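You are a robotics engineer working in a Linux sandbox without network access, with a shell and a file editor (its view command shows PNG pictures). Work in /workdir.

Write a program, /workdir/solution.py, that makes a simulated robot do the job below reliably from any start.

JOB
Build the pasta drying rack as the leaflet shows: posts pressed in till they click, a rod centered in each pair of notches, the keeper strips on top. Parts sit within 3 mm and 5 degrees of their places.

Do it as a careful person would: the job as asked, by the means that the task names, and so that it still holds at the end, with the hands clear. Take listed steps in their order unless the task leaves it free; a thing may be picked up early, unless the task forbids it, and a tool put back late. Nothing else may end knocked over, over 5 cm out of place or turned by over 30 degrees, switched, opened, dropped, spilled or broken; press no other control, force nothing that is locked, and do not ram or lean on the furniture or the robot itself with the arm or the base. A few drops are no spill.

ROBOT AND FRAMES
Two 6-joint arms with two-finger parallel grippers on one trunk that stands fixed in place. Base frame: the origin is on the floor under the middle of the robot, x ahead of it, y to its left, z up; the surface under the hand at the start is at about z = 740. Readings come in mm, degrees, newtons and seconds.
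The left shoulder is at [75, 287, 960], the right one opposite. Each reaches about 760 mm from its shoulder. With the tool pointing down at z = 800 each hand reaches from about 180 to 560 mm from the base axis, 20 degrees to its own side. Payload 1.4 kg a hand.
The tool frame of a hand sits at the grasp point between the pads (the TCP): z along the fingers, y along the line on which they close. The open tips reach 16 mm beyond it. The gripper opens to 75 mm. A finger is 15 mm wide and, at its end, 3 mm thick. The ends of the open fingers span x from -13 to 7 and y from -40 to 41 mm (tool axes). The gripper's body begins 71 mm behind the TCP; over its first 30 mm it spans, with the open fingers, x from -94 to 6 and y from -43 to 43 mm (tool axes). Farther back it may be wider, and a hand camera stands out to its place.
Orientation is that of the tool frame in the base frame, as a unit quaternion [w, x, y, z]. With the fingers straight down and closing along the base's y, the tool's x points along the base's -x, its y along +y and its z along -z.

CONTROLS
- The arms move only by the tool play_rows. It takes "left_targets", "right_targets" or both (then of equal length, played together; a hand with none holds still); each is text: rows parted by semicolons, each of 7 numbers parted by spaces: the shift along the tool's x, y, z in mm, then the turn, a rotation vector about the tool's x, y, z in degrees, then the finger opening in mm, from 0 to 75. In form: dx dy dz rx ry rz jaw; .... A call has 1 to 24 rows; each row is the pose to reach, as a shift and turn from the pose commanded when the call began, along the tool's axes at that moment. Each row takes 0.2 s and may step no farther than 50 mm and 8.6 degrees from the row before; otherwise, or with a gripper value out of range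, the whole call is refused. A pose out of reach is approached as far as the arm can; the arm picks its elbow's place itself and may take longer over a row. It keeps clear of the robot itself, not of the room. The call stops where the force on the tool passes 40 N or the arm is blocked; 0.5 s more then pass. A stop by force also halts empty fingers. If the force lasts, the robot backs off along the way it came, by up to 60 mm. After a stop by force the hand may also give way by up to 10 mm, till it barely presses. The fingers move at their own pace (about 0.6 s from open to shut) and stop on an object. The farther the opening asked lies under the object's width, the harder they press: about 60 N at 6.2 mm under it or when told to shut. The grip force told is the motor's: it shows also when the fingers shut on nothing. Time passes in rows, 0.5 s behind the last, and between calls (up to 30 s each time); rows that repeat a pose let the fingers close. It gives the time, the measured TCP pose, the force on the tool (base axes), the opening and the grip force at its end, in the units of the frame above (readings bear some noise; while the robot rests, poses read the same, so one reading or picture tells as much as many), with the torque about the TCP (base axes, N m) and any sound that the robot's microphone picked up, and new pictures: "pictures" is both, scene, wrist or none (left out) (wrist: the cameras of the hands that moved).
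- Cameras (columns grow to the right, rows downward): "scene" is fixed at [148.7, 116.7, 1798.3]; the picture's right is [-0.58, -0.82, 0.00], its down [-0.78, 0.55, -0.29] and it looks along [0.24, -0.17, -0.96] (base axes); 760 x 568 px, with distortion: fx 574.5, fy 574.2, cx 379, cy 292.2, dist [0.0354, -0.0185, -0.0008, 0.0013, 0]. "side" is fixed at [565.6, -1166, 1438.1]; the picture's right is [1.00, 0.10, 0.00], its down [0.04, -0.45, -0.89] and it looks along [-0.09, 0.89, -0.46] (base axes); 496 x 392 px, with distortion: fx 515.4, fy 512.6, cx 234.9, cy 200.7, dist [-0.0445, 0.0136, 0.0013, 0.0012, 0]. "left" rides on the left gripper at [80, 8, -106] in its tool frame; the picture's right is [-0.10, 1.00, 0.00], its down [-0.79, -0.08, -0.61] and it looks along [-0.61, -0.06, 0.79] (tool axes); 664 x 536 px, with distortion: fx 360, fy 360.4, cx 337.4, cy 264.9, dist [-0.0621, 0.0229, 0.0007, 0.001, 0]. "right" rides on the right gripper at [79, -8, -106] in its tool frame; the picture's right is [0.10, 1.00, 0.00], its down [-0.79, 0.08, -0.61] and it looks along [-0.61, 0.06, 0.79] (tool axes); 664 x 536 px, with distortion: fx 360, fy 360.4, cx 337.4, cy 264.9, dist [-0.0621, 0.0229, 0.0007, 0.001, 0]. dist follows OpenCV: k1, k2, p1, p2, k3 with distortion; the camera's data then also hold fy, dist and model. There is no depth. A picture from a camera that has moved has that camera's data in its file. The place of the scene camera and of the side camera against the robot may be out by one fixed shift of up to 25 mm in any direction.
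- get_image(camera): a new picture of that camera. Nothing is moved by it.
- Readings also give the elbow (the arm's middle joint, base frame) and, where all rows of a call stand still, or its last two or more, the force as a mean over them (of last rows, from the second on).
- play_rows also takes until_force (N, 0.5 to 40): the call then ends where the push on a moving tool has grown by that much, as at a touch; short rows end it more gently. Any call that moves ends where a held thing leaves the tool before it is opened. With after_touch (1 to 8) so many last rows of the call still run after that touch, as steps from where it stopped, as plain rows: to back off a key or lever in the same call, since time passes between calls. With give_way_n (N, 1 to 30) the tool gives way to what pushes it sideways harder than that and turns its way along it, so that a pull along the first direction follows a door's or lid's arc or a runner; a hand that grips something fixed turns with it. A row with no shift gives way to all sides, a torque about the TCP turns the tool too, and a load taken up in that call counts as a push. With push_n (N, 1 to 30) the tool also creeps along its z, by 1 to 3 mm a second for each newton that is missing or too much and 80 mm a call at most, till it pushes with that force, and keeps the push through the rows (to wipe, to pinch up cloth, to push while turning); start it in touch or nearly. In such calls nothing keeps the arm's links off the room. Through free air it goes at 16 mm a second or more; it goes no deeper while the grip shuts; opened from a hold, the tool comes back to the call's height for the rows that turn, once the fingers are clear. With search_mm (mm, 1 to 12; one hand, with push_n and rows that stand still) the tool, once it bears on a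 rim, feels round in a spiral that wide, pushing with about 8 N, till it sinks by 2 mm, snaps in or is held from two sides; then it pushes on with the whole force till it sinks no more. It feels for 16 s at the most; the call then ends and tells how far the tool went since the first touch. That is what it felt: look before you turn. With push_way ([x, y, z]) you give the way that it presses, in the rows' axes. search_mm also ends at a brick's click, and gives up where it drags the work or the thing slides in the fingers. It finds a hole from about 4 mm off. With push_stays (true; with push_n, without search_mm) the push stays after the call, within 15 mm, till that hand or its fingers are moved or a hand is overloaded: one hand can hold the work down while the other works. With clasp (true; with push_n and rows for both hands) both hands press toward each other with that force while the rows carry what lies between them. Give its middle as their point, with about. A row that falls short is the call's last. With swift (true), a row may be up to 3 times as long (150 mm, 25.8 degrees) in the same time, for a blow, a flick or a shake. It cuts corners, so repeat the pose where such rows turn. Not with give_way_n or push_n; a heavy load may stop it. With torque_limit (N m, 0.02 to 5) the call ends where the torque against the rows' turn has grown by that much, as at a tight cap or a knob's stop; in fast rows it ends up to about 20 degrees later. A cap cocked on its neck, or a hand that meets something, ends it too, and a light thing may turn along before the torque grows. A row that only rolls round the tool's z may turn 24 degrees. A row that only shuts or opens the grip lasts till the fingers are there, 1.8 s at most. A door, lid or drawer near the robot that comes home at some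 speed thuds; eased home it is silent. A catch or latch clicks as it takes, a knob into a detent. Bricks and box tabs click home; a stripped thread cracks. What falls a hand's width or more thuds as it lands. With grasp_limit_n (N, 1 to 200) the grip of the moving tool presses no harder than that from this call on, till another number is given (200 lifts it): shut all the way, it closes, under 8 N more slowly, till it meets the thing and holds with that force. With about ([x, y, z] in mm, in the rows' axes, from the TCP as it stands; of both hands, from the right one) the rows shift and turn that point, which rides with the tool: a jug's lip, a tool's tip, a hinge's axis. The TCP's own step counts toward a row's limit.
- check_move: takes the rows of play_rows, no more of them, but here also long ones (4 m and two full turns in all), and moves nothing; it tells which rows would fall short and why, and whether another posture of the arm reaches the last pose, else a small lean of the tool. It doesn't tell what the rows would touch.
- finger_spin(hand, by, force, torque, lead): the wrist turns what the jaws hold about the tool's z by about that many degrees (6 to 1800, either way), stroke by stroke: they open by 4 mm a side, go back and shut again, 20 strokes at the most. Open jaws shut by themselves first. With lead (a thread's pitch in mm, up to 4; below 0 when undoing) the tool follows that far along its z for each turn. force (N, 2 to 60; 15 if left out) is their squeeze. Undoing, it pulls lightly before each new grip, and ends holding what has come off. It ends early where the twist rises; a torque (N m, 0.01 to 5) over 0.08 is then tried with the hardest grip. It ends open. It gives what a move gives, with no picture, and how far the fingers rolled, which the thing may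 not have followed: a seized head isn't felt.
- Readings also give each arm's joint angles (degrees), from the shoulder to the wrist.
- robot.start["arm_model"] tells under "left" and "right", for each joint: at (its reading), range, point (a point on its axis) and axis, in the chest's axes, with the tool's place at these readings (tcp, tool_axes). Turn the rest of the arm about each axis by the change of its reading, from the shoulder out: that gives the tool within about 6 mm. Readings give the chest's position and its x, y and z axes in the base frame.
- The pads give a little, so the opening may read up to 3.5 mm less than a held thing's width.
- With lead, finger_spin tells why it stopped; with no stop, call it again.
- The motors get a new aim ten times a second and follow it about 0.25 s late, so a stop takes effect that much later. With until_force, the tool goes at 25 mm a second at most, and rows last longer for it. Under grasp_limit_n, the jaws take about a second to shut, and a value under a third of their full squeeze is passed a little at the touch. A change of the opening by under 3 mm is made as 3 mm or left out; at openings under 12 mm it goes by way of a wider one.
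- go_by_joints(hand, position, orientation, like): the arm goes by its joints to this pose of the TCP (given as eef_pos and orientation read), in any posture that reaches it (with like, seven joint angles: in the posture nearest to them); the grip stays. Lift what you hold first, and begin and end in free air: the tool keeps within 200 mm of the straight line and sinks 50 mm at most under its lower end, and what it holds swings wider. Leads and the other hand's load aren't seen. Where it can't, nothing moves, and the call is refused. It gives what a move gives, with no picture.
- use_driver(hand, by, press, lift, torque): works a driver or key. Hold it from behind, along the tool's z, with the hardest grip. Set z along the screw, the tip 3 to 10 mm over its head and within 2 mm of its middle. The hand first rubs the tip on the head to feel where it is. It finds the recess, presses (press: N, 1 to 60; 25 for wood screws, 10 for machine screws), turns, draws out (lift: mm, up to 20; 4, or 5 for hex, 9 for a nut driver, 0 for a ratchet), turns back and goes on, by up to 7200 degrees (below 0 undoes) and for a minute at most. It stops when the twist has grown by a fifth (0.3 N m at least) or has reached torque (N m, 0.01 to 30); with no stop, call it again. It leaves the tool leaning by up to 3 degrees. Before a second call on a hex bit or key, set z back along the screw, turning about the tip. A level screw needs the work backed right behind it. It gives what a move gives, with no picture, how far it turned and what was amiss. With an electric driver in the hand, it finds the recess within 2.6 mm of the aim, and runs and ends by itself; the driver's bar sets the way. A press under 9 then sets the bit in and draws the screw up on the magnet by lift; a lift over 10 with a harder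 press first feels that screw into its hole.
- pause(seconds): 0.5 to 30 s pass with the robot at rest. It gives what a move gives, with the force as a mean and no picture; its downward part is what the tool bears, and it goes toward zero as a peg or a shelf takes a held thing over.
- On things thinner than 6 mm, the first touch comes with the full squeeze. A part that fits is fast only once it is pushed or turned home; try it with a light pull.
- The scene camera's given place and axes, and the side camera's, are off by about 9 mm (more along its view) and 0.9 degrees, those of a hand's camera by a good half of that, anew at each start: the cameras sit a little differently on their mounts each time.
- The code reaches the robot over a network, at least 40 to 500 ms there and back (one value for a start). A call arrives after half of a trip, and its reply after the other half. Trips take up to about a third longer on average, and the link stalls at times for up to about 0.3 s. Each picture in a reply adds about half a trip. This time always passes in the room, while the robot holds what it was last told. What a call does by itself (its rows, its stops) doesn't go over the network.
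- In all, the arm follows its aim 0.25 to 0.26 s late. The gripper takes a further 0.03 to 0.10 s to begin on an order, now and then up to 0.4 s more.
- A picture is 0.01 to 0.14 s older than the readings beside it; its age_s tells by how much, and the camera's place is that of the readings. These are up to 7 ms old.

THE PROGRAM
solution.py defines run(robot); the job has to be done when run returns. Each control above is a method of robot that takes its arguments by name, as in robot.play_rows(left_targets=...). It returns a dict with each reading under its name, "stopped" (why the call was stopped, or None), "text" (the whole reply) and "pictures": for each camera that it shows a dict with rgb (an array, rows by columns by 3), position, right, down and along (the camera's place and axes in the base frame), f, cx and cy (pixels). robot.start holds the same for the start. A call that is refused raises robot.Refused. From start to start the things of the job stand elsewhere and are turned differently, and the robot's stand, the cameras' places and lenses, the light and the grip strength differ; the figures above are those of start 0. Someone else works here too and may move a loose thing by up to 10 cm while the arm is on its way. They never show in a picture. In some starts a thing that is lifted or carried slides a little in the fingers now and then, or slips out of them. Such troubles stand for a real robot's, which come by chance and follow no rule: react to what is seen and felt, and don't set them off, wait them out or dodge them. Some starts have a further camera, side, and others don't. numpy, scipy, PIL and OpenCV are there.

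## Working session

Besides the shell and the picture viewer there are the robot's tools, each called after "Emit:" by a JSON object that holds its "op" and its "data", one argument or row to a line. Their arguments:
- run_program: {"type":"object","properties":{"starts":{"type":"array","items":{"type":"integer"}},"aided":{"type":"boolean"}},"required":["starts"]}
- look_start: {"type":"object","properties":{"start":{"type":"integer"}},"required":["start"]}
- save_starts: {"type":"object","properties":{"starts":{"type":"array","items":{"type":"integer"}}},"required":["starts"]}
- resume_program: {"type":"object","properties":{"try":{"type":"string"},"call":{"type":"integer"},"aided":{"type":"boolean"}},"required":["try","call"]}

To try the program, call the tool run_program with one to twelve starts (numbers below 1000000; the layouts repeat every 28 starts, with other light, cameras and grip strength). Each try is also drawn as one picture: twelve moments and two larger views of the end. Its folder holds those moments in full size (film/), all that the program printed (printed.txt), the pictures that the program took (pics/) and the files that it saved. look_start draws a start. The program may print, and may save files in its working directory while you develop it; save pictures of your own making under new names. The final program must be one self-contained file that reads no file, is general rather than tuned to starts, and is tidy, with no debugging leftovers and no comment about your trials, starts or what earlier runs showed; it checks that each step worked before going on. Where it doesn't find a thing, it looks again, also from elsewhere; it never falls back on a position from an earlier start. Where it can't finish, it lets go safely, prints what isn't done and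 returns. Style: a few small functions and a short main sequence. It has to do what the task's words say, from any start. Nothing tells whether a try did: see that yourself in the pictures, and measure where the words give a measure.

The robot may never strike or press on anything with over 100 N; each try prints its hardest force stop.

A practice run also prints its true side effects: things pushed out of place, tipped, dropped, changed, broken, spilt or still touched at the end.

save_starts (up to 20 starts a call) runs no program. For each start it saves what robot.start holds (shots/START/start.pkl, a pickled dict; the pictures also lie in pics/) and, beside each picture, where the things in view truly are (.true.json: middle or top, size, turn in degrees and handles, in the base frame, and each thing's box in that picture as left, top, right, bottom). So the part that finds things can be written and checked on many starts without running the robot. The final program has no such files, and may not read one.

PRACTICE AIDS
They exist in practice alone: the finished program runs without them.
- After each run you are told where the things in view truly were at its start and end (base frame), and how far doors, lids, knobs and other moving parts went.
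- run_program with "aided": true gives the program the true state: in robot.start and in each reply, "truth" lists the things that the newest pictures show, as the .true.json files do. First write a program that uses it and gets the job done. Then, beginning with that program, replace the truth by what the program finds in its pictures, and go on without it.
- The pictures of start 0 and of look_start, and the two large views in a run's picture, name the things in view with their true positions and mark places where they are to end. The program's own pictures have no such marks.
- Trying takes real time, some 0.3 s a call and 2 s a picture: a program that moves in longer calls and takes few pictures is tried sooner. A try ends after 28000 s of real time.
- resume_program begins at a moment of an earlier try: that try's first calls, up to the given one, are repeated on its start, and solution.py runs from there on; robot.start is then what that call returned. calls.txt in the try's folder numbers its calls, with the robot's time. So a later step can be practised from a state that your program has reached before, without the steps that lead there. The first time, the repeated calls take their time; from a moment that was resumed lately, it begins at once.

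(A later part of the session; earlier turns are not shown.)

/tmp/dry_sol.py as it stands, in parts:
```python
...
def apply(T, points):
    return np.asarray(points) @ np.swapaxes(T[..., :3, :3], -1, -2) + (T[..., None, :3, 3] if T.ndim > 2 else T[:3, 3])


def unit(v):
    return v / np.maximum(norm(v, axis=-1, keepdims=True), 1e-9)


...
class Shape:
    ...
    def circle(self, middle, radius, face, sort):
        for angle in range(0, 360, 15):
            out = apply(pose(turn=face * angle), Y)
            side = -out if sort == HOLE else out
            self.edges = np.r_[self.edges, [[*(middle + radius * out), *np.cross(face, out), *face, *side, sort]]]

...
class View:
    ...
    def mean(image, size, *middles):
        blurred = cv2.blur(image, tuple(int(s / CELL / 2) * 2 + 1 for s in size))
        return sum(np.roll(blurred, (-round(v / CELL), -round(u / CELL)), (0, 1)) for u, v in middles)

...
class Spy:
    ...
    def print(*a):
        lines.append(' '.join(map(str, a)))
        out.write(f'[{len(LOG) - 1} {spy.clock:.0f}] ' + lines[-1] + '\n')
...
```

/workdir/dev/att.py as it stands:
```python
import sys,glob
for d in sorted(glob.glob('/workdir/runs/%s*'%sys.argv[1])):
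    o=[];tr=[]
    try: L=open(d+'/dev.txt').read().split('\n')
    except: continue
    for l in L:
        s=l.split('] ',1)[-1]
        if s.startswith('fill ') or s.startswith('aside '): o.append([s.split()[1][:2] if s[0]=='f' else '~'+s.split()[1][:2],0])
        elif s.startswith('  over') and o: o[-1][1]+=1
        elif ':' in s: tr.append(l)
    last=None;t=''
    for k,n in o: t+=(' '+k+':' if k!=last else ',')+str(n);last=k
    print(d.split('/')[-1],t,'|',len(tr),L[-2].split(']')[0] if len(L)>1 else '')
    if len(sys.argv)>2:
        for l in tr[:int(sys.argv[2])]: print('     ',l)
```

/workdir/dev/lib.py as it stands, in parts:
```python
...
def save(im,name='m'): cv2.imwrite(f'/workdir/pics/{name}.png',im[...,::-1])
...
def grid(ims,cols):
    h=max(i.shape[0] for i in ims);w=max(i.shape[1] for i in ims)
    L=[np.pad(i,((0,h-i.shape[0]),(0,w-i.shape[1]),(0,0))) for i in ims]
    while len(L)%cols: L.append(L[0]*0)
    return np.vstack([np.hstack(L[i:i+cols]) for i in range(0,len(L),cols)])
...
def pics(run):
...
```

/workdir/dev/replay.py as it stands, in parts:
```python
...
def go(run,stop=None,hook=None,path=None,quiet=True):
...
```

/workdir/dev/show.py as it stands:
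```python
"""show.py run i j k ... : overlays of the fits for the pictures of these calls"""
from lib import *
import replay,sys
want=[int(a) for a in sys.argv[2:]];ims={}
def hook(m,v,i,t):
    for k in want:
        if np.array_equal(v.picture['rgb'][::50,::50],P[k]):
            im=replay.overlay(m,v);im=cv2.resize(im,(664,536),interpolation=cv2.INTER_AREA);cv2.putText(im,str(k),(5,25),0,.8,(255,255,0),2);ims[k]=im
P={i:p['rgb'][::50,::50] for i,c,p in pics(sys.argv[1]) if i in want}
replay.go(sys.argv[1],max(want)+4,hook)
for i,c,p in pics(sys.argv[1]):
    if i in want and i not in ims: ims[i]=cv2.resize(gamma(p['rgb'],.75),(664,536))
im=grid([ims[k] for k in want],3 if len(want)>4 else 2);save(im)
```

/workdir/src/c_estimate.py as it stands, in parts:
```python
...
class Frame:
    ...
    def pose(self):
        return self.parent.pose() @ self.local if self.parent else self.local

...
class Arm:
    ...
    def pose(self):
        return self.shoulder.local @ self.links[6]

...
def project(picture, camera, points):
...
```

```bash
cd /workdir/dev; export PYTHONPATH=$PYTHONPATH:/workdir/dev OMP_NUM_THREADS=1 OPENBLAS_NUM_THREADS=1; cat lib.py replay.py; sed -n 280,290p ../runs/020_start101/calls.txt | cut -c1-150; time python show.py 020_start101 285 286 296 297
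```

```text
import glob,pickle,os
import numpy as np
np.set_printoptions(precision=2,suppress=True,linewidth=200)
for f in sorted(glob.glob('/workdir/src/[a-y]_*.py')): exec(compile(open(f).read(),f,'exec'))
def load(run): return pickle.load(open(glob.glob(f'/workdir/runs/{run}*/log.pkl')[0],'rb'))
def save(im,name='m'): cv2.imwrite(f'/workdir/pics/{name}.png',im[...,::-1])
def shot(s): return pickle.load(open(f'/workdir/shots/{s}/start.pkl','rb'))
def grid(ims,cols):
    h=max(i.shape[0] for i in ims);w=max(i.shape[1] for i in ims)
    L=[np.pad(i,((0,h-i.shape[0]),(0,w-i.shape[1]),(0,0))) for i in ims]
    while len(L)%cols: L.append(L[0]*0)
    return np.vstack([np.hstack(L[i:i+cols]) for i in range(0,len(L),cols)])
def gamma(im,g=.6): return (255*(im/255.)**g).astype(np.uint8)
def pics(run):
    L=load(run);out=[]
    for i,(n,kw,r) in enumerate(L):
        if isinstance(r,dict):
            for c,p in r.get('pictures',{}).items():
                if p['rgb'].ndim<3: p['rgb']=cv2.imdecode(p['rgb'],1)
                out.append((i,c,p))
    return out
"""re-runs a try's own solution on its logged replies; hooks see every fit"""
import importlib.util,os,sys,glob,pickle,cv2,numpy as np
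np.set_printoptions(precision=2,suppress=True,linewidth=200)
class End(BaseException): pass
class Replay:
    class Refused(Exception): pass
    def __init__(s,run,stop=None):
        s.dir=glob.glob(f'/workdir/runs/{run}*')[0]
        s.L=pickle.load(open(s.dir+'/log.pkl','rb'));s.start=s.L[0][2];s.i=0;s.stop=stop or len(s.L)
    def __getattr__(s,name):
        def call(**kw):
            s.i+=1
            if s.i>=min(s.stop,len(s.L)): raise End
            n,k,r=s.L[s.i]
            if n!=name: print('DIVERGED at',s.i,n,name);raise End
            if isinstance(r,str): raise s.Refused(r)
            r=dict(r);r['pictures']={c:dict(p,rgb=cv2.imdecode(p['rgb'],1)) for c,p in r['pictures'].items()}
            return r
        return call
def module(path):
    sp=importlib.util.spec_from_file_location('sol',path);m=importlib.util.module_from_spec(sp);sp.loader.exec_module(m);return m
def overlay(m,v,parts=None,scale=1,g=.75):
    w=v.world;parts=parts or [p for p in w.parts if p.known]
    im=cv2.resize((255*np.minimum(v.image/255,1)**g).astype(np.uint8),None,fx=scale,fy=scale,interpolation=cv2.INTER_CUBIC)
    px,n,sort,owner,wt,J=v.edges(parts)
    if len(px):
        where,like=m.edge_candidates(v.image,px,n,sort,4);miss,tr=m.nearest_edges(where,like,.8);hit=(tr>.12)&(abs(miss)<1.3)
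        for p,h in zip(px,hit): cv2.circle(im,tuple(np.round(((p+.5)*scale-.5)*8).astype(int)),8 if scale>1 else 5,(0,255,0) if h else (255,0,0),-1,cv2.LINE_AA,3)
    return im
def go(run,stop=None,hook=None,path=None,quiet=True):
    r=Replay(run,stop);m=module(path or r.dir+'/solution.py');box={}
    init=m.World.__init__
    def init2(s,*a): box['w']=s;init(s,*a)
    m.World.__init__=init2
    fit=m.View.fit
    def fit2(s,*a,**k):
        t=fit(s,*a,**k)
        if hook: hook(m,s,r.i,t)
        return t
    m.View.fit=fit2
    if quiet: m.print=lambda *a,**k:None
    try: m.real_run(m.Spy(r))
    except End: pass
    except m.Trouble as e: print('Trouble',e)
    return m,box.get('w'),r
280 503.1 s get_image
281 503.4 s get_image
282 518.0 s play_rows
283 523.6 s play_rows
284 525.6 s play_rows
285 525.9 s get_image
286 526.1 s get_image
287 537.0 s play_rows
288 537.8 s play_rows
289 538.0 s get_image
290 538.7 s get_image
real	1m50.323s
user	1m50.712s
sys	0m1.076s
```

View /workdir/pics/m.png

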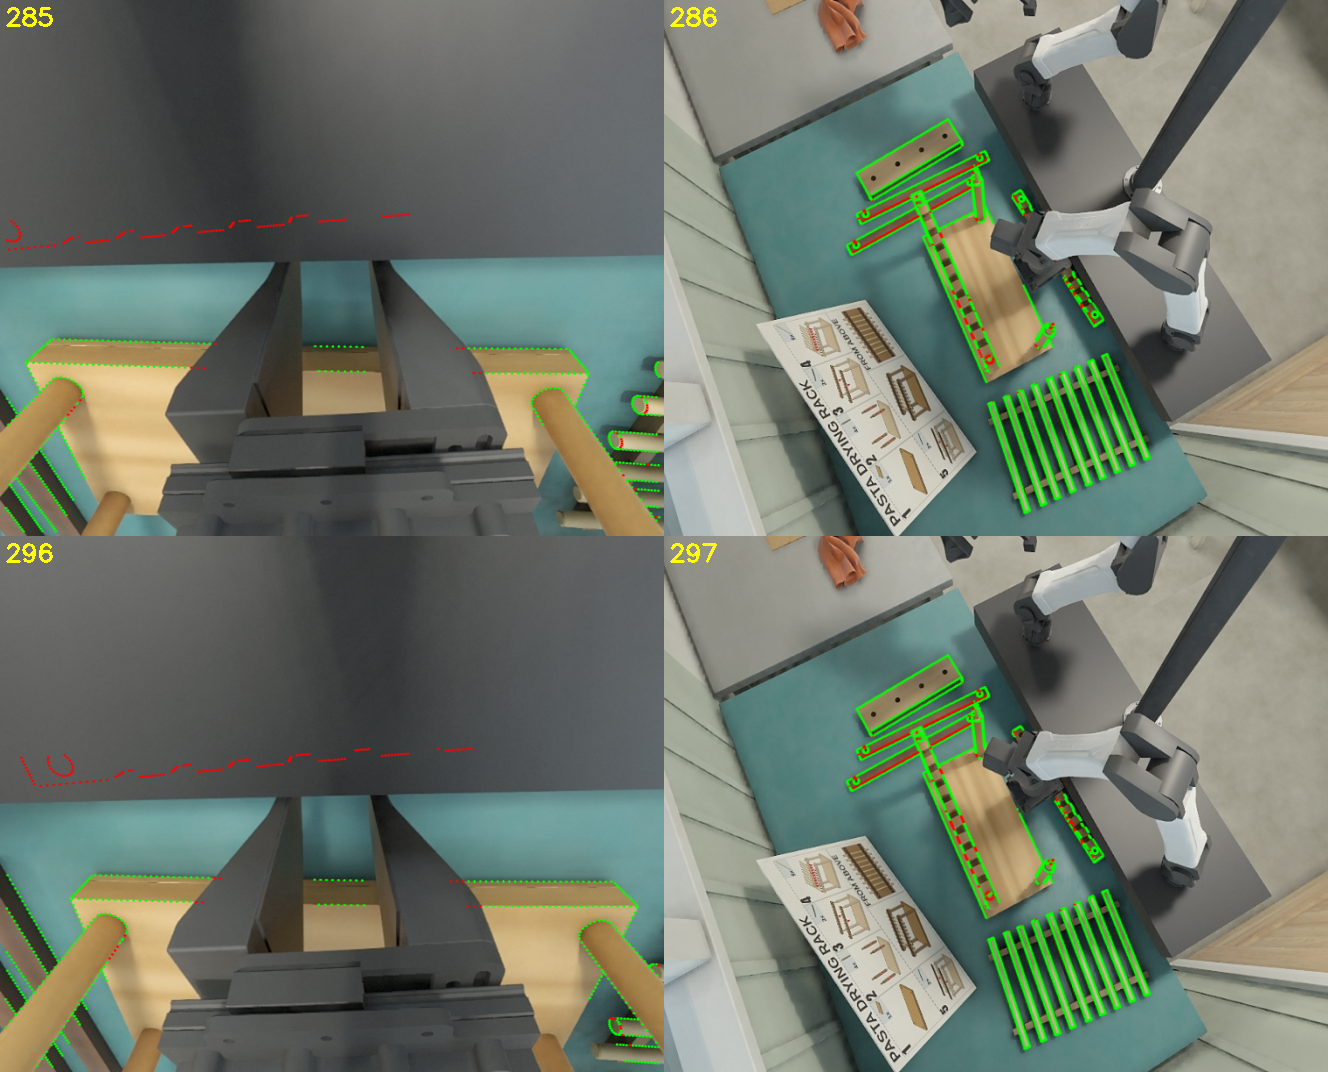

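```bash
cd /workdir/dev; export PYTHONPATH=$PYTHONPATH:/workdir/dev OMP_NUM_THREADS=1 OPENBLAS_NUM_THREADS=1; grep -n "PLATE\b" ../src/*.py | head; sed -n 1,121p ../src/a_geometry.py | grep -n "BALLS" ; time python show.py 020_start106 149 155 209 212
```

```text
../src/b_shapes.py:151:PLATE = Shape('plate').solid((-200, -425, 797), (153, 425, 840))     # the arms stand on it
../src/d_views.py:97:    seen &= ~PLATE.hides(points - 3 * X, eye - 3 * X)
../src/f_motion.py:9:BODY = [(np.eye(4), *np.split(PLATE.solids[0], (3, 6))), (np.eye(4), (-80, -40, 840), (20, 40, 1800), False),
real	2m31.741s
user	2m27.007s
sys	0m3.365s
```

View /workdir/pics/m.png

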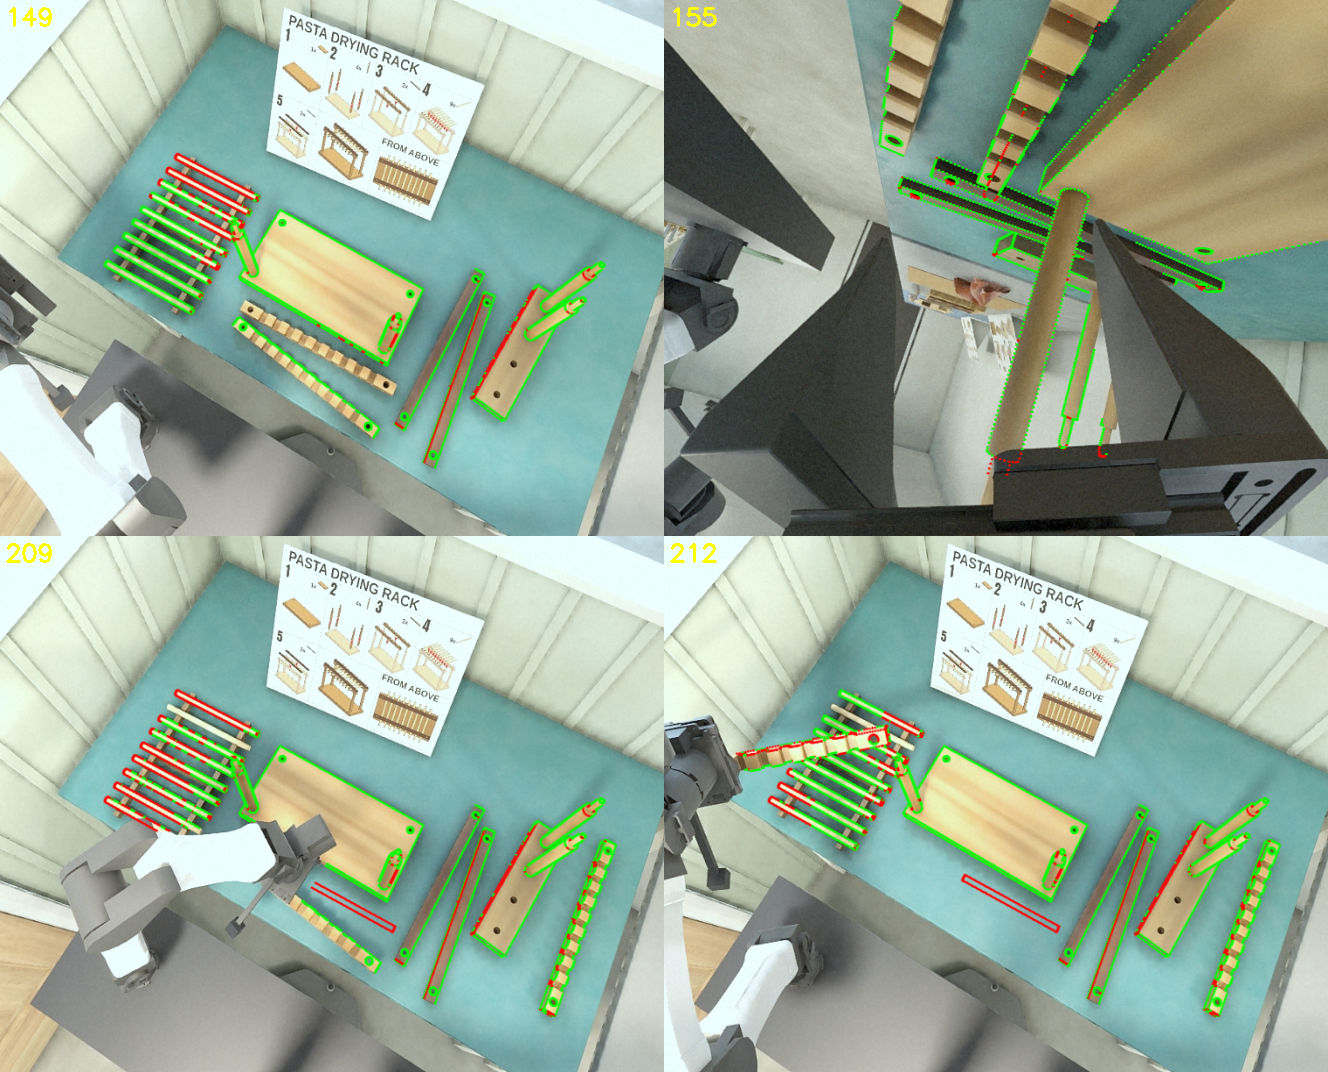

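```bash
cd /workdir/dev; export PYTHONPATH=$PYTHONPATH:/workdir/dev OMP_NUM_THREADS=1 OPENBLAS_NUM_THREADS=1; python att.py 020; grep -H ": " ../runs/020_start10[23]/dev.txt | cut -c1-200;  sed -n '/^\[271 580\] fill/,/^\[428/p' ../runs/020_start106/dev.txt | cut -c1-120 | grep "over\|down\|in hand\|fill" | head -70
```

```text
020_start100  po:1,1 ~ra:0,0 po:1,1 ra:1,1 ro:1,1,1,1,1,1,1,1,1 st:1,1 | 0 [723 1218
020_start101  po:2,1,1,1 ra:1 ~ra:0,0,0,0,0,0 | 7 [349 851
020_start102  po:1,2 ~ra:0,0 ~st:0 po:1,1 ra:1,0,1 ro:1,1,1,1,1,1,1,1,1 st:2,1 | 1 [800 1351
020_start103  po:1,1 ~ra:0,0 po:1,1 ra:1,1 ro:1,2,1,1,1,1,1,1,1 st:1,1 | 1 [767 1399
020_start104  po:2,1 ~ra:0,0 po:1,1 ra:1,1 ro:1,1,1,1,1,1,1,1,2 st:1,1 | 0 [747 1360
020_start105  po:1,1 ~ra:0,0 po:1,1 ra:1,1 ro:1,1,2,1,1,1,1,1,1 st:1,1 | 1 [736 1233
020_start106  po:1,1 ~ra:0,0,0 po:10,1,1 ra:1,0 | 10 [778 1655
020_start107  po:1,1 ~ra:0,0 po:1,1 ra:1,1 ro:2,1,1,1,1,1,1,1,2 st:2,1 | 0 [749 1249
020_start108  po:1,2 ~ra:0,0 po:1,1 ra:1,1 ro:2,2,1,1,1,1,1,1,1 st:1,2 | 0 [767 1512
020_start109  po:1,1 ~ra:0,0 po:1,2 ra:1,1 ro:1,1,1,1,2,1,1,1,1 st:1,1 | 0 [754 1315
020_start110  po:1,1 ~ra:0,0 po:2,1 ra:1,1 ro:2,1,1,1,1,1,1,1,1 st:1,1 | 0 [745 1172
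020_start111  po:1,1 ~ra:0,0 po:1,1 ra:1,1 ro:1,1,1,1,1,1,1,1,1 st:1,1 | 0 [720 1480
../runs/020_start102/dev.txt:[402 725] fill: a move ended early: stopped in row 7 (left hand): the held thing left the tool; the commanded pose is now the measured one
../runs/020_start103/dev.txt:[186 390] bring_base_near: a post is not where it was
[271 580] fill post [160. -62.] right 5.0 [175.   0.   0.] [-0.34  0.   -0.94] t 580.3
[285 614]   in hand [177.66  -0.13  -0.14] [-0.33  0.   -0.94] 20.6
[290 626]   in hand [175.62  -0.15  -0.06] [-0.33  0.   -0.94] 20.6
[295 637]   over [ 1.08 19.09] [-0.2  -0.28 -0.26]
[296 639]   down 7 [ 5.89 16.14] [-0.3  0.5  3.2]
[297 640]   down 34 [ 4.15 34.23] [ 2.1  2.4 -3.6]
[300 640]   in hand [175.23  -0.18  -0.21] [-0.33  0.   -0.94] 20.6
[303 649]   over [ 1.07 19.44] [-0.06  0.23 -0.02]
[304 651]   down 7 [ 1.7  14.65] [-0.3  0.   2.5]
[305 653]   down 34 [ 1.41 34.34] [ 1.2  2.2 -2.9]
[309 658]   in hand [176.05  -0.2    0.15] [-0.33  0.   -0.94] 20.6
[312 668]   over [ 0.69 20.76] [-0.03  0.04  0.01]
[313 670]   down 7 [1.44 8.24] [ 0.1 -0.1  2.1]
[314 671]   down -1.5 [1.28 1.21] [0.8 0.  2.1]
[317 671]   in hand [176.91  -0.24   0.1 ] [-0.33  0.   -0.94] 20.6
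[318 678]   down 34 [ 1.51 34.86] [-0.5 -0.9 -3.7]
[321 678]   in hand [176.14  -0.24  -0.01] [-0.34  0.   -0.94] 20.6
[330 695]   over [ 1.85 18.13] [-0.05  0.25 -0.02]
[331 697]   down 7 [1.59 9.06] [0.8 0.4 2. ]
[332 698]   down -1.5 [1.71 1.25] [ 1.5 -0.3  2. ]
[335 698]   in hand [176.48  -0.27   0.01] [-0.35  0.   -0.94] 20.6
[336 706]   down 34 [ 1.57 35.19] [ 1.3  3.  -2.1]
[339 706]   in hand [175.83  -0.25  -0.11] [-0.37  0.   -0.93] 20.6
[342 715]   over [ 1.05 20.77] [-0.02  0.16 -0.05]
[343 717]   down 7 [ 4.49 14.22] [0.6 0.6 2.3]
[344 718]   down 34 [ 4.06 34.5 ] [ 1.3  0.1 -2.3]
[349 727]   in hand [176.09  -0.14  -0.05] [-0.36  0.   -0.93] 20.6
[352 736]   over [ 1.02 19.52] [ 0.17 -0.31  0.07]
[353 738]   down 7 [0.68 7.29] [1.1 0.4 2. ]
[354 740]   down -1.5 [2.53 1.12] [1.5 3.3 4. ]
[357 740]   in hand [177.08  -0.16  -0.31] [-0.36  0.   -0.93] 20.6
[358 746]   down 34 [ 1.31 34.9 ] [-0.4 -0.8 -3.2]
[361 746]   in hand [177.46  -0.11  -0.47] [-0.38  0.   -0.92] 20.6
[366 757]   over [ 0.98 21.22] [-0.07 -0.14  0.03]
[367 759]   down 7 [ 5.75 14.35] [0.8 2.2 3.2]
[368 760]   down 34 [ 6.22 37.43] [ 0.4  2.6 -2.2]
[371 760]   in hand [176.9   -0.09  -0.19] [-0.38  0.   -0.92] 20.6
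[376 771]   over [ 0.71 20.98] [-0.04  0.09 -0.07]
[377 773]   down 7 [ 3.71 14.91] [0.2 1.3 2.3]
[378 775]   down 34 [ 4.85 37.7 ] [-0.7 -0.9 -2.6]
[383 782]   in hand [176.31  -0.12  -0.03] [-0.38  0.   -0.93] 20.6
[390 796]   over [ 0.64 19.22] [-0.02  0.08  0.04]
[391 798]   down 7 [ 3.79 14.56] [-3.4 -4.   2.7]
[392 800]   down 34 [ 4.78 37.67] [-0.2  0.7 -2.9]
[395 800]   in hand [176.65  -0.12  -0.07] [-0.37  0.   -0.93] 20.6
[404 816]   over [ 2.64 23.14] [-0.02 -0.41  0.19]
[405 818]   down 7 [ 6.49 14.91] [-0.3  0.3  3.4]
[406 819]   down 34 [ 6.81 34.58] [-0.6 -0.8 -3. ]
[406 819] fill: a post does not go in
[406 819] fill post [160. -62.] right 1.5 [176.65  -0.12  -0.07] [-0.37  0.   -0.93] t 819.4
[411 828]   in hand [176.05  -0.19   0.27] [-0.36  0.   -0.93] 20.6
[418 842]   over [ 0.67 18.63] [-0.14  0.03 -0.08]
[419 844]   down 7 [1.15 3.24] [-1.9 -4.3  0.2]
[420 845]   down -1.5 [0.93 1.19] [ 0.2 -0.2  2.3]
[423 845]   in hand [175.98  -0.29   0.15] [-0.36 -0.   -0.93] 20.6
```

```bash
cd /workdir/dev; export PYTHONPATH=$PYTHONPATH:/workdir/dev OMP_NUM_THREADS=1 OPENBLAS_NUM_THREADS=1; sed -n '/^\[309/,/^\[358/p' ../runs/020_start106/dev.txt | cut -c1-120 | grep -v "over\|down 7\|down 34"|head -50; sed -n '/^\[419/,/^\[428/p' ../runs/020_start106/dev.txt | cut -c1-120;  sed -n '/^\[18[0-6] /p' ../runs/020_start103/dev.txt | cut -c1-120; python show.py 020_start106 315 316 317 421
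```

```text
[309 658]   refit 0 post [227. 263.] [127. 252.]
[309 658]   refit 1 post [228. 263.] [126. 251.]
[309 658]   refit 2 post [228. 263.] [126. 251.]
[309 658]   refit 3 post [227. 263.] [126. 251.]
[309 658]   in hand [176.05  -0.2    0.15] [-0.33  0.   -0.94] 20.6
[314 671]   down -1.5 [1.28 1.21] [0.8 0.  2.1]
[317 671]   refit 0 post [211. 240.] [111. 228.]
[317 671]   refit 1 post [211. 240.] [112. 228.]
[317 671]   refit 2 post [211. 241.] [112. 230.]
[317 671]   refit 3 post [212. 241.] [111. 230.]
[317 671]   in hand [176.91  -0.24   0.1 ] [-0.33  0.   -0.94] 20.6
[321 678]   refit 0 post [227. 263.] [127. 252.]
[321 678]   refit 1 post [227. 263.] [128. 252.]
[321 678]   refit 2 post [227. 263.] [128. 252.]
[321 678]   refit 3 post [226. 263.] [128. 252.]
[321 678]   in hand [176.14  -0.24  -0.01] [-0.34  0.   -0.94] 20.6
[332 698]   down -1.5 [1.71 1.25] [ 1.5 -0.3  2. ]
[335 698]   refit 0 post [212. 240.] [106. 228.]
[335 698]   refit 1 post [212. 240.] [106. 228.]
[335 698]   refit 2 post [212. 240.] [106. 229.]
[335 698]   refit 3 post [212. 240.] [108. 229.]
[335 698]   in hand [176.48  -0.27   0.01] [-0.35  0.   -0.94] 20.6
[339 706]   refit 0 post [225. 263.] [123. 253.]
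[339 706]   refit 1 post [225. 263.] [123. 253.]
[339 706]   refit 2 post [225. 263.] [123. 253.]
[339 706]   refit 3 post [225. 263.] [124. 253.]
[339 706]   in hand [175.83  -0.25  -0.11] [-0.37  0.   -0.93] 20.6
[344 718]   watch left 362 12.2
[349 727]   refit 0 post [211. 171.] [109. 168.]
[349 727]   refit 1 post [211. 171.] [109. 168.]
[349 727]   refit 2 post [211. 171.] [109. 168.]
[349 727]   refit 3 post [211. 171.] [111. 167.]
[349 727]   in hand [176.09  -0.14  -0.05] [-0.36  0.   -0.93] 20.6
[354 740]   down -1.5 [2.53 1.12] [1.5 3.3 4. ]
[357 740]   refit 0 post [217. 144.] [117. 141.]
[357 740]   refit 1 post [217. 144.] [117. 141.]
[357 740]   refit 2 post [217. 144.] [117. 141.]
[357 740]   refit 3 post [215. 144.] [114. 141.]
[357 740]   in hand [177.08  -0.16  -0.31] [-0.36  0.   -0.93] 20.6
[419 844]   down 7 [1.15 3.24] [-1.9 -4.3  0.2]
[420 845]   down -1.5 [0.93 1.19] [ 0.2 -0.2  2.3]
[423 845]   refit 0 post [189. 201.] [140. 195.]
[423 845]   in hand [175.98  -0.29   0.15] [-0.36 -0.   -0.93] 20.6
[428 849]   refit 0 post [237. 278.] [226. 263.]
[180 368]   refit 0 rail [364. 351.] [336. 321.]
[180 368] pull [(np.float64(4.9), array([50.,  0.,  0.]), array([-0.57, -0.53,  0.63])), (np.float64(5.8), array([110., 
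[185 384]   refit 0 post [128. 326.] [ 58. 322.]
[185 384]   refit 1 post [131. 341.] [ 67. 321.]
[185 384]   refit 2 post [131. 340.] [ 67. 323.]
[185 384]   refit 3 post [140. 345.] [ 55. 320.]
[186 390] bring_base_near: a post is not where it was
```

View /workdir/pics/m.png

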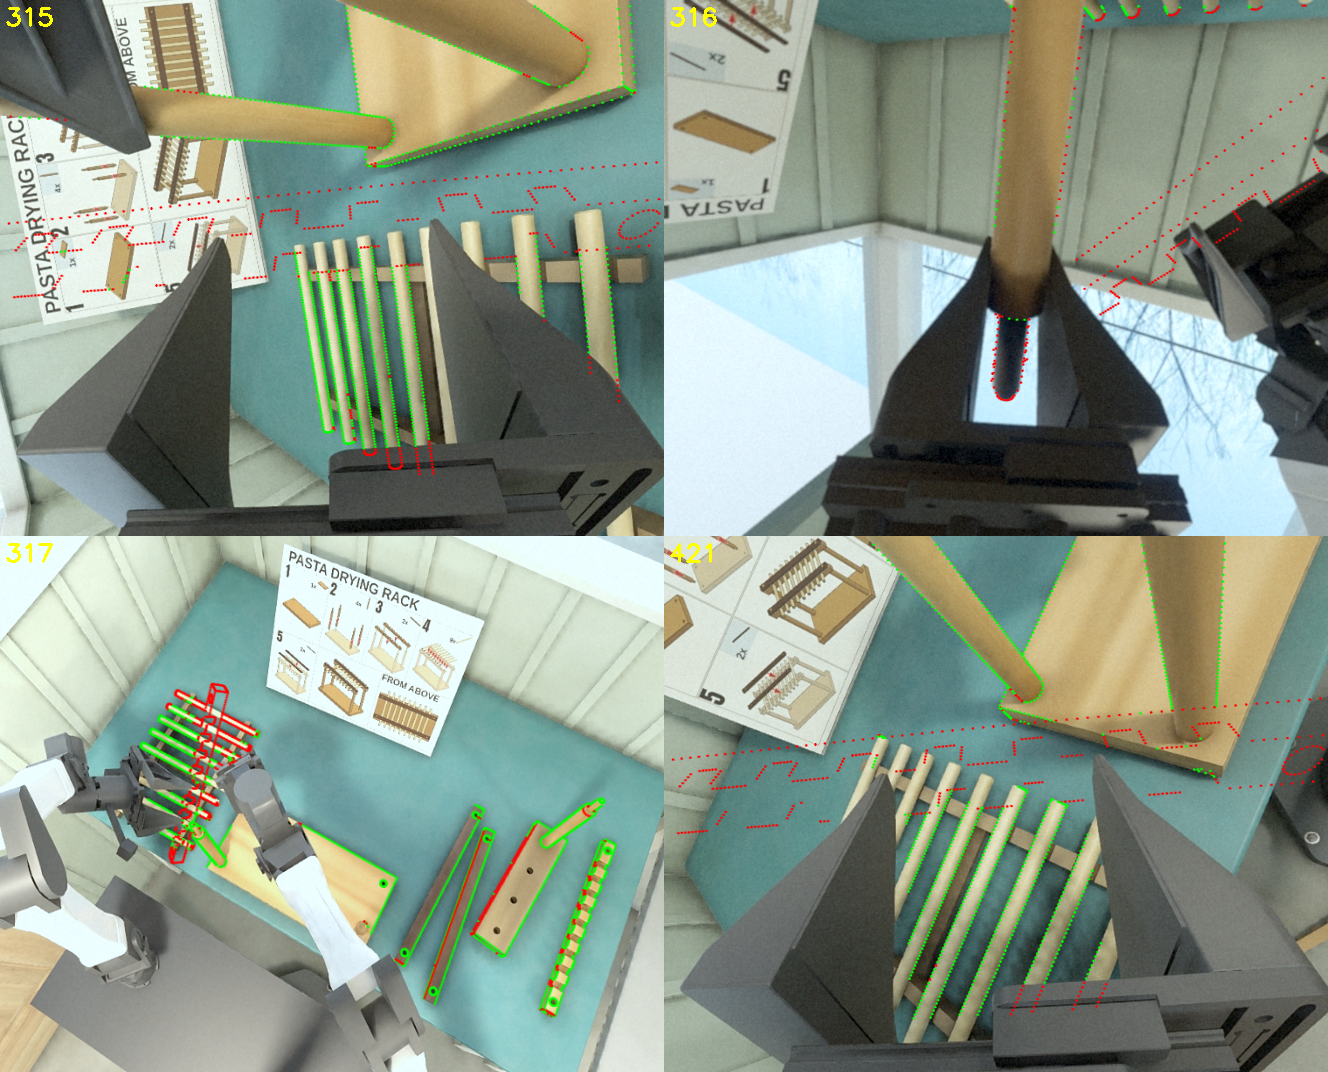

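```bash
cd /workdir/dev; export PYTHONPATH=$PYTHONPATH:/workdir/dev OMP_NUM_THREADS=1 OPENBLAS_NUM_THREADS=1; cat > /tmp/t1.py <<'EOF'
from lib import *
P={i:p for i,c,p in pics('020_start106')}
im=P[149]['rgb'];print(im.shape)
crop=im[150:340,110:320]
print(im[170:200,250].tolist())
P2={i:p for i,c,p in pics('020_start103')}
print([i for i in P2 if 180<i<188])
save(grid([cv2.resize(crop,None,fx=3,fy=3,interpolation=cv2.INTER_CUBIC),P2[184]['rgb'],cv2.resize(P2[185]['rgb'],(664,496))],3))
EOF
python /tmp/t1.py; sed -n 60,172p ../src/b_shapes.py
```

```text
(568, 760, 3)
[[109, 165, 149], [112, 167, 153], [112, 166, 152], [115, 166, 152], [114, 166, 152], [113, 166, 152], [111, 162, 149], [113, 163, 149], [105, 156, 141], [102, 151, 136], [100, 148, 134], [101, 145, 134], [92, 133, 121], [83, 120, 106], [79, 106, 90], [76, 91, 65], [254, 255, 213], [255, 255, 201], [254, 255, 199], [253, 254, 199], [253, 251, 196], [255, 255, 205], [190, 196, 154], [87, 109, 81], [87, 123, 106], [88, 128, 117], [81, 122, 111], [83, 125, 113], [81, 122, 108], [81, 120, 106]]
[184, 185]
        if self.kind == 'post':
            return np.r_[beads((6 - TENON, 0, 0), (BARREL + PIN - 6, 0, 0), 6), beads((8, 0, 0), (BARREL - 8, 0, 0), 12)]
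        length, width = self.solids[:, 3:5].max(0)
        return beads((width - length, 0, 0), (length - width, 0, 0), width + 1)

    def seen_from(self, eye):
        """Points, tangents, outward directions and sorts of the edges that face the eye."""
        at, tangent, face, other = np.split(self.edges[:, :12], 4, 1)
        sort, view = self.edges[:, 12].astype(int), unit(eye - at)
        a, b = (view * face).sum(1), (view * other).sum(1)
        out = np.where((sort == HOLE)[:, None], other, face + other)
        sort = np.where((sort == OUTLINE) & (np.minimum(a, b) > .02), CREASE, sort)
        keep = np.choose(sort, [np.maximum(a, b) > .1, np.minimum(a, b) > .1, a > .2])
        sort[(sort == OUTLINE) & (self.kind == 'strip')] = GLOSSY
        found = [(at[keep], tangent[keep], out[keep], sort[keep])]
        x, radius, slope = self.rings.T
        for sign in (-1, 1):
            graze = np.arccos(np.clip((radius + slope * (eye[0] - x)) / norm(eye[1:]), -1, 1))
            angle = np.arctan2(eye[2], eye[1]) + sign * graze
            out = np.c_[0 * x, np.cos(angle), np.sin(angle)]
            found.append((out * radius[:, None] + np.outer(x, X), X + out * slope[:, None], out, np.full(len(x), OUTLINE)))
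        return [np.concatenate(column) for column in zip(*found)]

    def hides(self, points, eye):
        way = eye - points
        way[np.abs(way) < 1e-6] = 1e-6
        hidden = np.zeros(len(points), bool)
        for *corners, round_ in self.solids:
            a, b = (np.add(corners[:3], .4) - points) / way, (np.add(corners[3:], -.4) - points) / way
            enter, leave = np.minimum(a, b).max(1), np.maximum(a, b).min(1)
            if round_:
                square = (way[:, 1:] ** 2).sum(1)
                middle = -(points[:, 1:] * way[:, 1:]).sum(1) / square
                half = middle ** 2 - ((points[:, 1:] ** 2).sum(1) - (corners[5] - .4) ** 2) / square
                half = np.sign(half) * np.sqrt(np.abs(half))
                enter, leave = np.maximum(enter, middle - half), np.minimum(leave, middle + half)
            hidden |= (leave > enter) & (leave > 0) & (enter < 1)
        return hidden


def base_shape():
    shape = Shape('base').box((-180, -85, 3), (180, 85, DECK))
    for x, y in itertools.product((-SPAN, SPAN), (-GAUGE, GAUGE)):
        shape.circle(np.array([x, y, DECK]), 6.25, Z, HOLE)
    return shape


def post_shape():
    shape = Shape('post').barrel(-TENON, 0, 6).barrel(0, BARREL, 11)
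    shape.barrel(BARREL, BARREL + PIN - 6, 6).barrel(BARREL + PIN - 6, BARREL + PIN, 6, 3.5)
    for x, radius, face in ((-TENON, 6, -X), (0, 11, -X), (BARREL, 11, X), (BARREL + PIN, 3.5, X)):
        shape.circle(x * X, radius, face, OUTLINE)
    return shape


def rail_shape():
    shape = Shape('rail').solid((-180, -11, -11), (180, 11, -1))
    cuts = [-180] + [PITCH * k + e * 6.5 for k in range(-4, 5) for e in (-1, 1)] + [180]
    for a, b in zip(cuts[::2], cuts[1::2]):
        shape.solid((a, -11, -1), (b, 11, 11))
    for e in (-1, 1):
        shape.line((-180, 11 * e, -11), (180, 11 * e, -11), -Z, e * Y)
        for f in (-1, 1):
            shape.line((180 * e, -11, 11 * f), (180 * e, 11, 11 * f), f * Z, e * X)
            shape.line((180 * e, 11 * f, -11), (180 * e, 11 * f, 11), e * X, f * Y)
            shape.circle(np.array([SPAN * e, 0, 11 * f]), 6.55, f * Z, HOLE)
        for k, (a, b) in enumerate(zip(cuts, cuts[1:])):
            shape.line((a, 11 * e, (11, -1)[k % 2]), (b, 11 * e, (11, -1)[k % 2]), Z, e * Y, 3)
            for x, face in ((a, X), (b, -X)) if k % 2 else ():
                shape.line((x, 11 * e, -1), (x, 11 * e, 9), face, e * Y)
    return shape


def rod_shape():
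    shape = Shape('rod').barrel(-110, 110, 6)
    for face in (-X, X):
        shape.circle(110 * face, 6, face, OUTLINE)
    return shape


def strip_shape():
    shape = Shape('strip').box((-180, -11, -6), (180, 11, 6))
    for x, face in itertools.product((-SPAN, SPAN), (-Z, Z)):
        shape.circle(x * X + 6 * face, 6.5, face, HOLE)
    return shape


def holder_shape():
    return Shape('holder').box((-135, -35, 0), (135, 35, HOLDER))


PLATE = Shape('plate').solid((-200, -425, 797), (153, 425, 840))     # the arms stand on it


def beads(a, b, radius, last_radius=None):
    """Balls (x, y, z, radius) in a row from a to b."""
    ends = np.array([[*a, radius], [*b, last_radius or radius]], float)
    return np.linspace(*ends, int(norm(np.subtract(b, a)) / ends[:, 3].mean() / 1.1) + 2)


# The robot's body as balls: on the links by their numbers, on the hand, and on a finger, whose pad is at y = 0.
LINK_BALLS = [(1, beads((0, 0, 155), (0, 0, 264), 45)),
              (2, beads((20, 0, 45), (245, 0, 60), 42, 38)),
              (3, beads((74, 0, 0), (74, 0, 60), 39))]
FIRST_OF_WRIST, FIRST_OF_HAND = np.cumsum([len(balls) for _, balls in LINK_BALLS])[1:]
HAND_BALLS = np.concatenate([beads((-44, 0, -170), (-44, 0, -110), 33),
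                             *[beads((x, -32, -86), (x, 32, -86), 19) for x in (-79, -56, -32, -9)],
                             beads((-10, 0, -125), (70, 0, -115), 12), [[85, 0, -113, 24], [-78, 0, -108, 20]]])
FINGER_BALLS = np.concatenate([beads((3, 1, 13.5), (3, 2, -4), 2.5, 3.5), beads((-5, 1, 13.5), (-12, 2, -4), 2.5, 3.5),
                               beads((1, 3, -10), (-3, 12, -64), 5, 13), beads((-13, 3, -10), (-74, 12, -66), 5, 13),
                               beads((-16, 5, -28), (-38, 12, -64), 8, 13)])
FINGER_CORNERS = np.array([(x, y, z) for xs, ys, z in (((-7, 6), (0, 3), 16), ((-85, 7), (0, 21), -71))
                           for x in xs for y in ys])
```

View /workdir/pics/m.png

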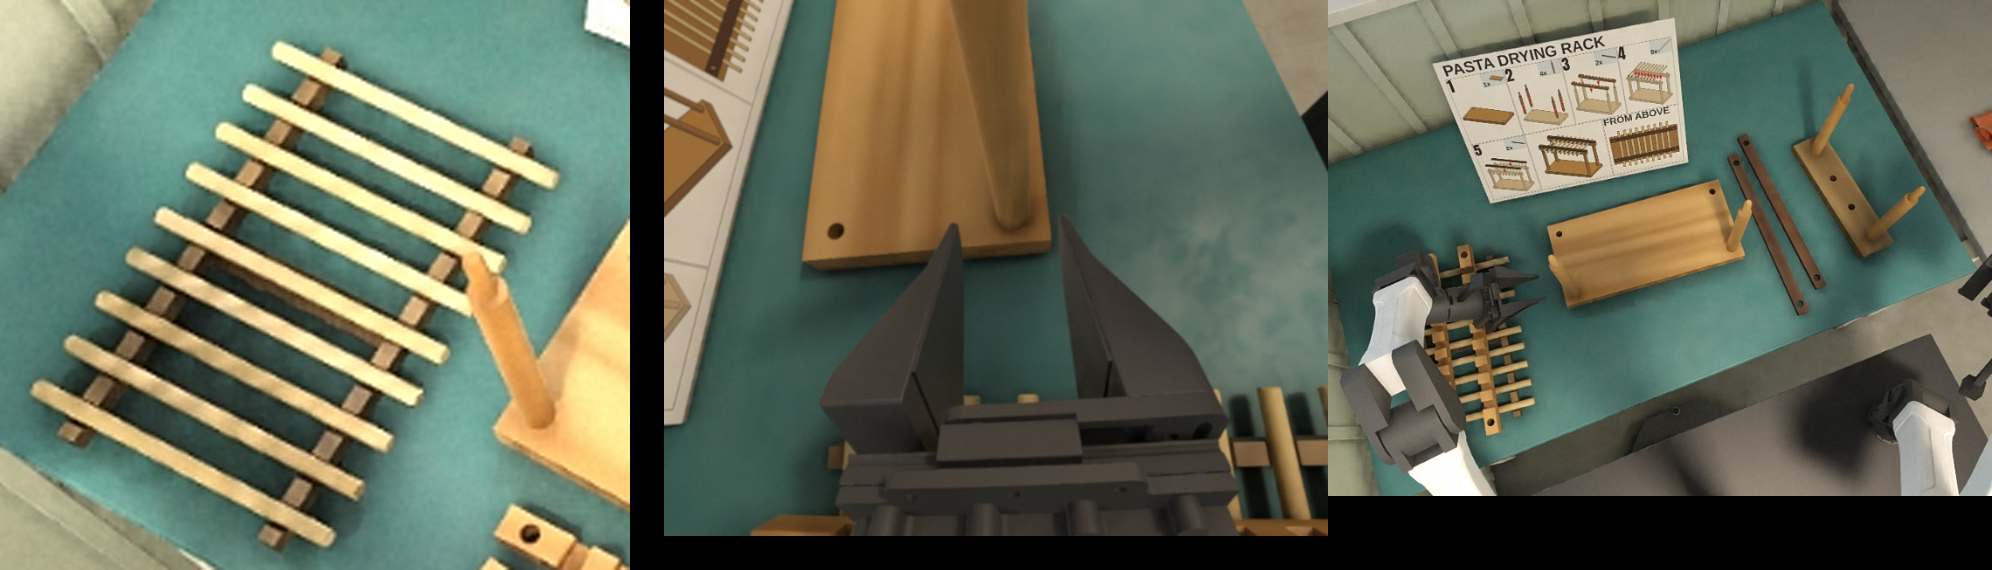

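```bash
cd /workdir/dev; export PYTHONPATH=$PYTHONPATH:/workdir/dev OMP_NUM_THREADS=1 OPENBLAS_NUM_THREADS=1; cat > /tmp/t2.py <<'EOF'
from lib import *
import replay
ims={}
def hook(m,v,i,t):
    if i in (286,297,293):
        im=(255*np.minimum(v.image/255,1)**.7).astype(np.uint8).copy()
        for x,z,c in ((153,840,(255,0,0)),(153,797,(0,0,255)),(163,840,(255,255,0))):
            pts=np.array([(x,y,z) for y in range(-425,426,3)],float)
            pts=pts[m.apply(m.inv(v.camera.pose()),pts)[:,2]>20]
            for p in m.project(v.picture,v.camera.pose(),pts): cv2.circle(im,tuple(p.round().astype(int).tolist()),1,c,-1)
        k=(i,v.camera.parent is None);ims[k]=cv2.resize(im,(664,536))
        global info; info[k]=(v.camera.pose()[:3,3],v.picture['position'],v.world.arms['left'].shoulder.local[:3,3],v.world.base.pose()[:3,3])
info={}
replay.go('020_start101',299,hook)
for k in info: print(k,*info[k])
save(grid([ims[k] for k in list(ims)[:4]],2))
EOF
python /tmp/t2.py
```

```text
(286, False) [123.16  51.12 935.43] [118.8  39.2 932. ] [ 63.16 305.72 957.89] [365.7   22.43 740.24]
(286, True) [ 451.37  254.68 1811.57] [ 459.7  256.8 1796.6] [ 63.09 305.66 957.89] [365.84  22.43 740.24]
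(293, True) [ 451.53  254.67 1811.56] [ 459.7  256.8 1796.6] [ 63.4  305.68 957.9 ] [366.06  22.5  740.23]
(293, False) [ 181.12  126.93 1003.07] [178.6 113.6 999.1] [ 63.35 305.71 957.88] [365.99  22.54 740.23]
(297, False) [123.5  18.3 934.8] [118.3   6.2 932.5] [ 63.06 305.68 957.9 ] [365.24  22.42 740.24]
(297, True) [ 451.04  254.57 1811.54] [ 459.7  256.8 1796.6] [ 62.89 305.53 957.9 ] [365.49  22.39 740.23]
```

View /workdir/pics/m.png

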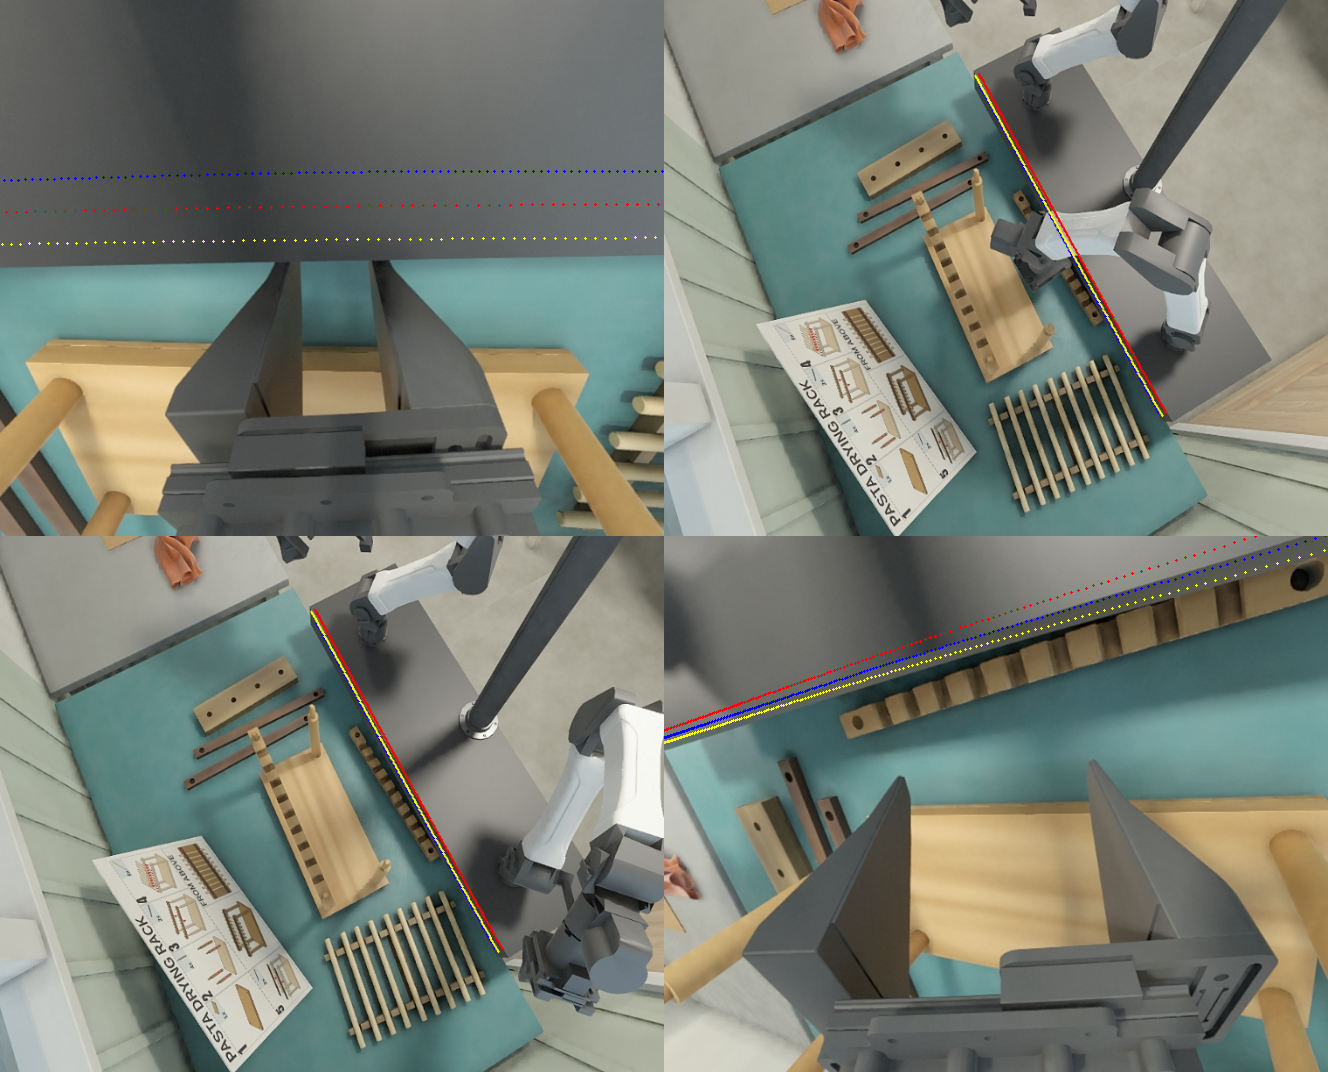

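```bash
cd /workdir/dev; export PYTHONPATH=$PYTHONPATH:/workdir/dev OMP_NUM_THREADS=1 OPENBLAS_NUM_THREADS=1; cat > plate.py <<'EOF'
from lib import *
import replay,sys
V={}
def hook(m,v,i,t):
    if i>20: V[id(v.picture['rgb']),i]=(v.picture,v.camera.pose(),v.image.mean(2),v.open,v.balls,v.camera.parent is None)
m,w,r=replay.go(sys.argv[1],int(sys.argv[2]),hook)
xs,zs=np.arange(140,180,1.),np.arange(780,875,1.)
tot=np.zeros((len(zs),len(xs)));n=0;cams=[];seen=0
for pic,cam,im,op,balls,scene in V.values():
    if scene:
        seen+=1
        if seen>1: continue
    ys=np.arange(-400,401,4.);pts=np.c_[0*ys+160,ys,0*ys+850]
    px=m.project(pic,cam,pts);ok=(m.apply(m.inv(cam),pts)[:,2]>40)&(px>25).all(1)&(px<np.array(im.shape[::-1])-25).all(1)
    ok[ok]=op[px[ok,1].astype(int),px[ok,0].astype(int)]>0
    if ok.sum()<15: continue
    ys=ys[ok];g=np.log(cv2.GaussianBlur(im,(0,0),.8)+10)
    G=np.zeros_like(tot)
    for a,z in enumerate(zs):
        for b,x in enumerate(xs):
            p=m.project(pic,cam,np.c_[0*ys+x,ys,0*ys+z]);t=np.gradient(p,axis=0);nn=m.unit(t)[:,::-1]*[1,-1]
            f=lambda q:cv2.remap(g,q[None].astype(np.float32),None,cv2.INTER_LINEAR)[0]
            G[a,b]=np.median(np.abs(f(p+nn)-f(p-nn)))
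    tot+=G/G.max();n+=1;cams.append(cam[:3,3].round())
print(sys.argv[1],n,'shoulders',[a.shoulder.local[:3,3] for a in w.arms.values()])
T=tot.copy()
for k in range(3):
    a,b=np.unravel_index(T.argmax(),T.shape);print('  peak',xs[b],zs[a],round(T[a,b],1));T[max(0,a-10):a+11,max(0,b-5):b+6]=0
EOF
(python plate.py 020_start101 300 > /tmp/p1 &  python plate.py 020_start100 260 > /tmp/p2; wait); (python plate.py 020_start107 200 > /tmp/p3 &  python plate.py 020_start109 200 > /tmp/p4; wait); cat /tmp/p[1-4]
```

```text
020_start101 19 shoulders [array([ 62.9 , 305.65, 957.9 ]), array([  53.72, -297.25,  959.15])]
  peak 164.0 795.0 9.1
  peak 162.0 856.0 6.4
  peak 153.0 785.0 6.4
020_start100 18 shoulders [array([ 70.51, 303.99, 959.06]), array([  51.89, -297.37,  960.99])]
  peak 171.0 858.0 9.3
  peak 170.0 795.0 8.7
  peak 165.0 858.0 6.0
020_start107 6 shoulders [array([ 66.1 , 304.81, 957.64]), array([  69.21, -299.07,  957.65])]
  peak 165.0 858.0 4.7
  peak 168.0 796.0 4.7
  peak 162.0 793.0 4.0
020_start109 10 shoulders [array([ 56.05, 304.81, 960.23]), array([  69.53, -295.1 ,  956.21])]
  peak 166.0 858.0 6.4
  peak 160.0 857.0 5.7
  peak 154.0 856.0 4.2
```

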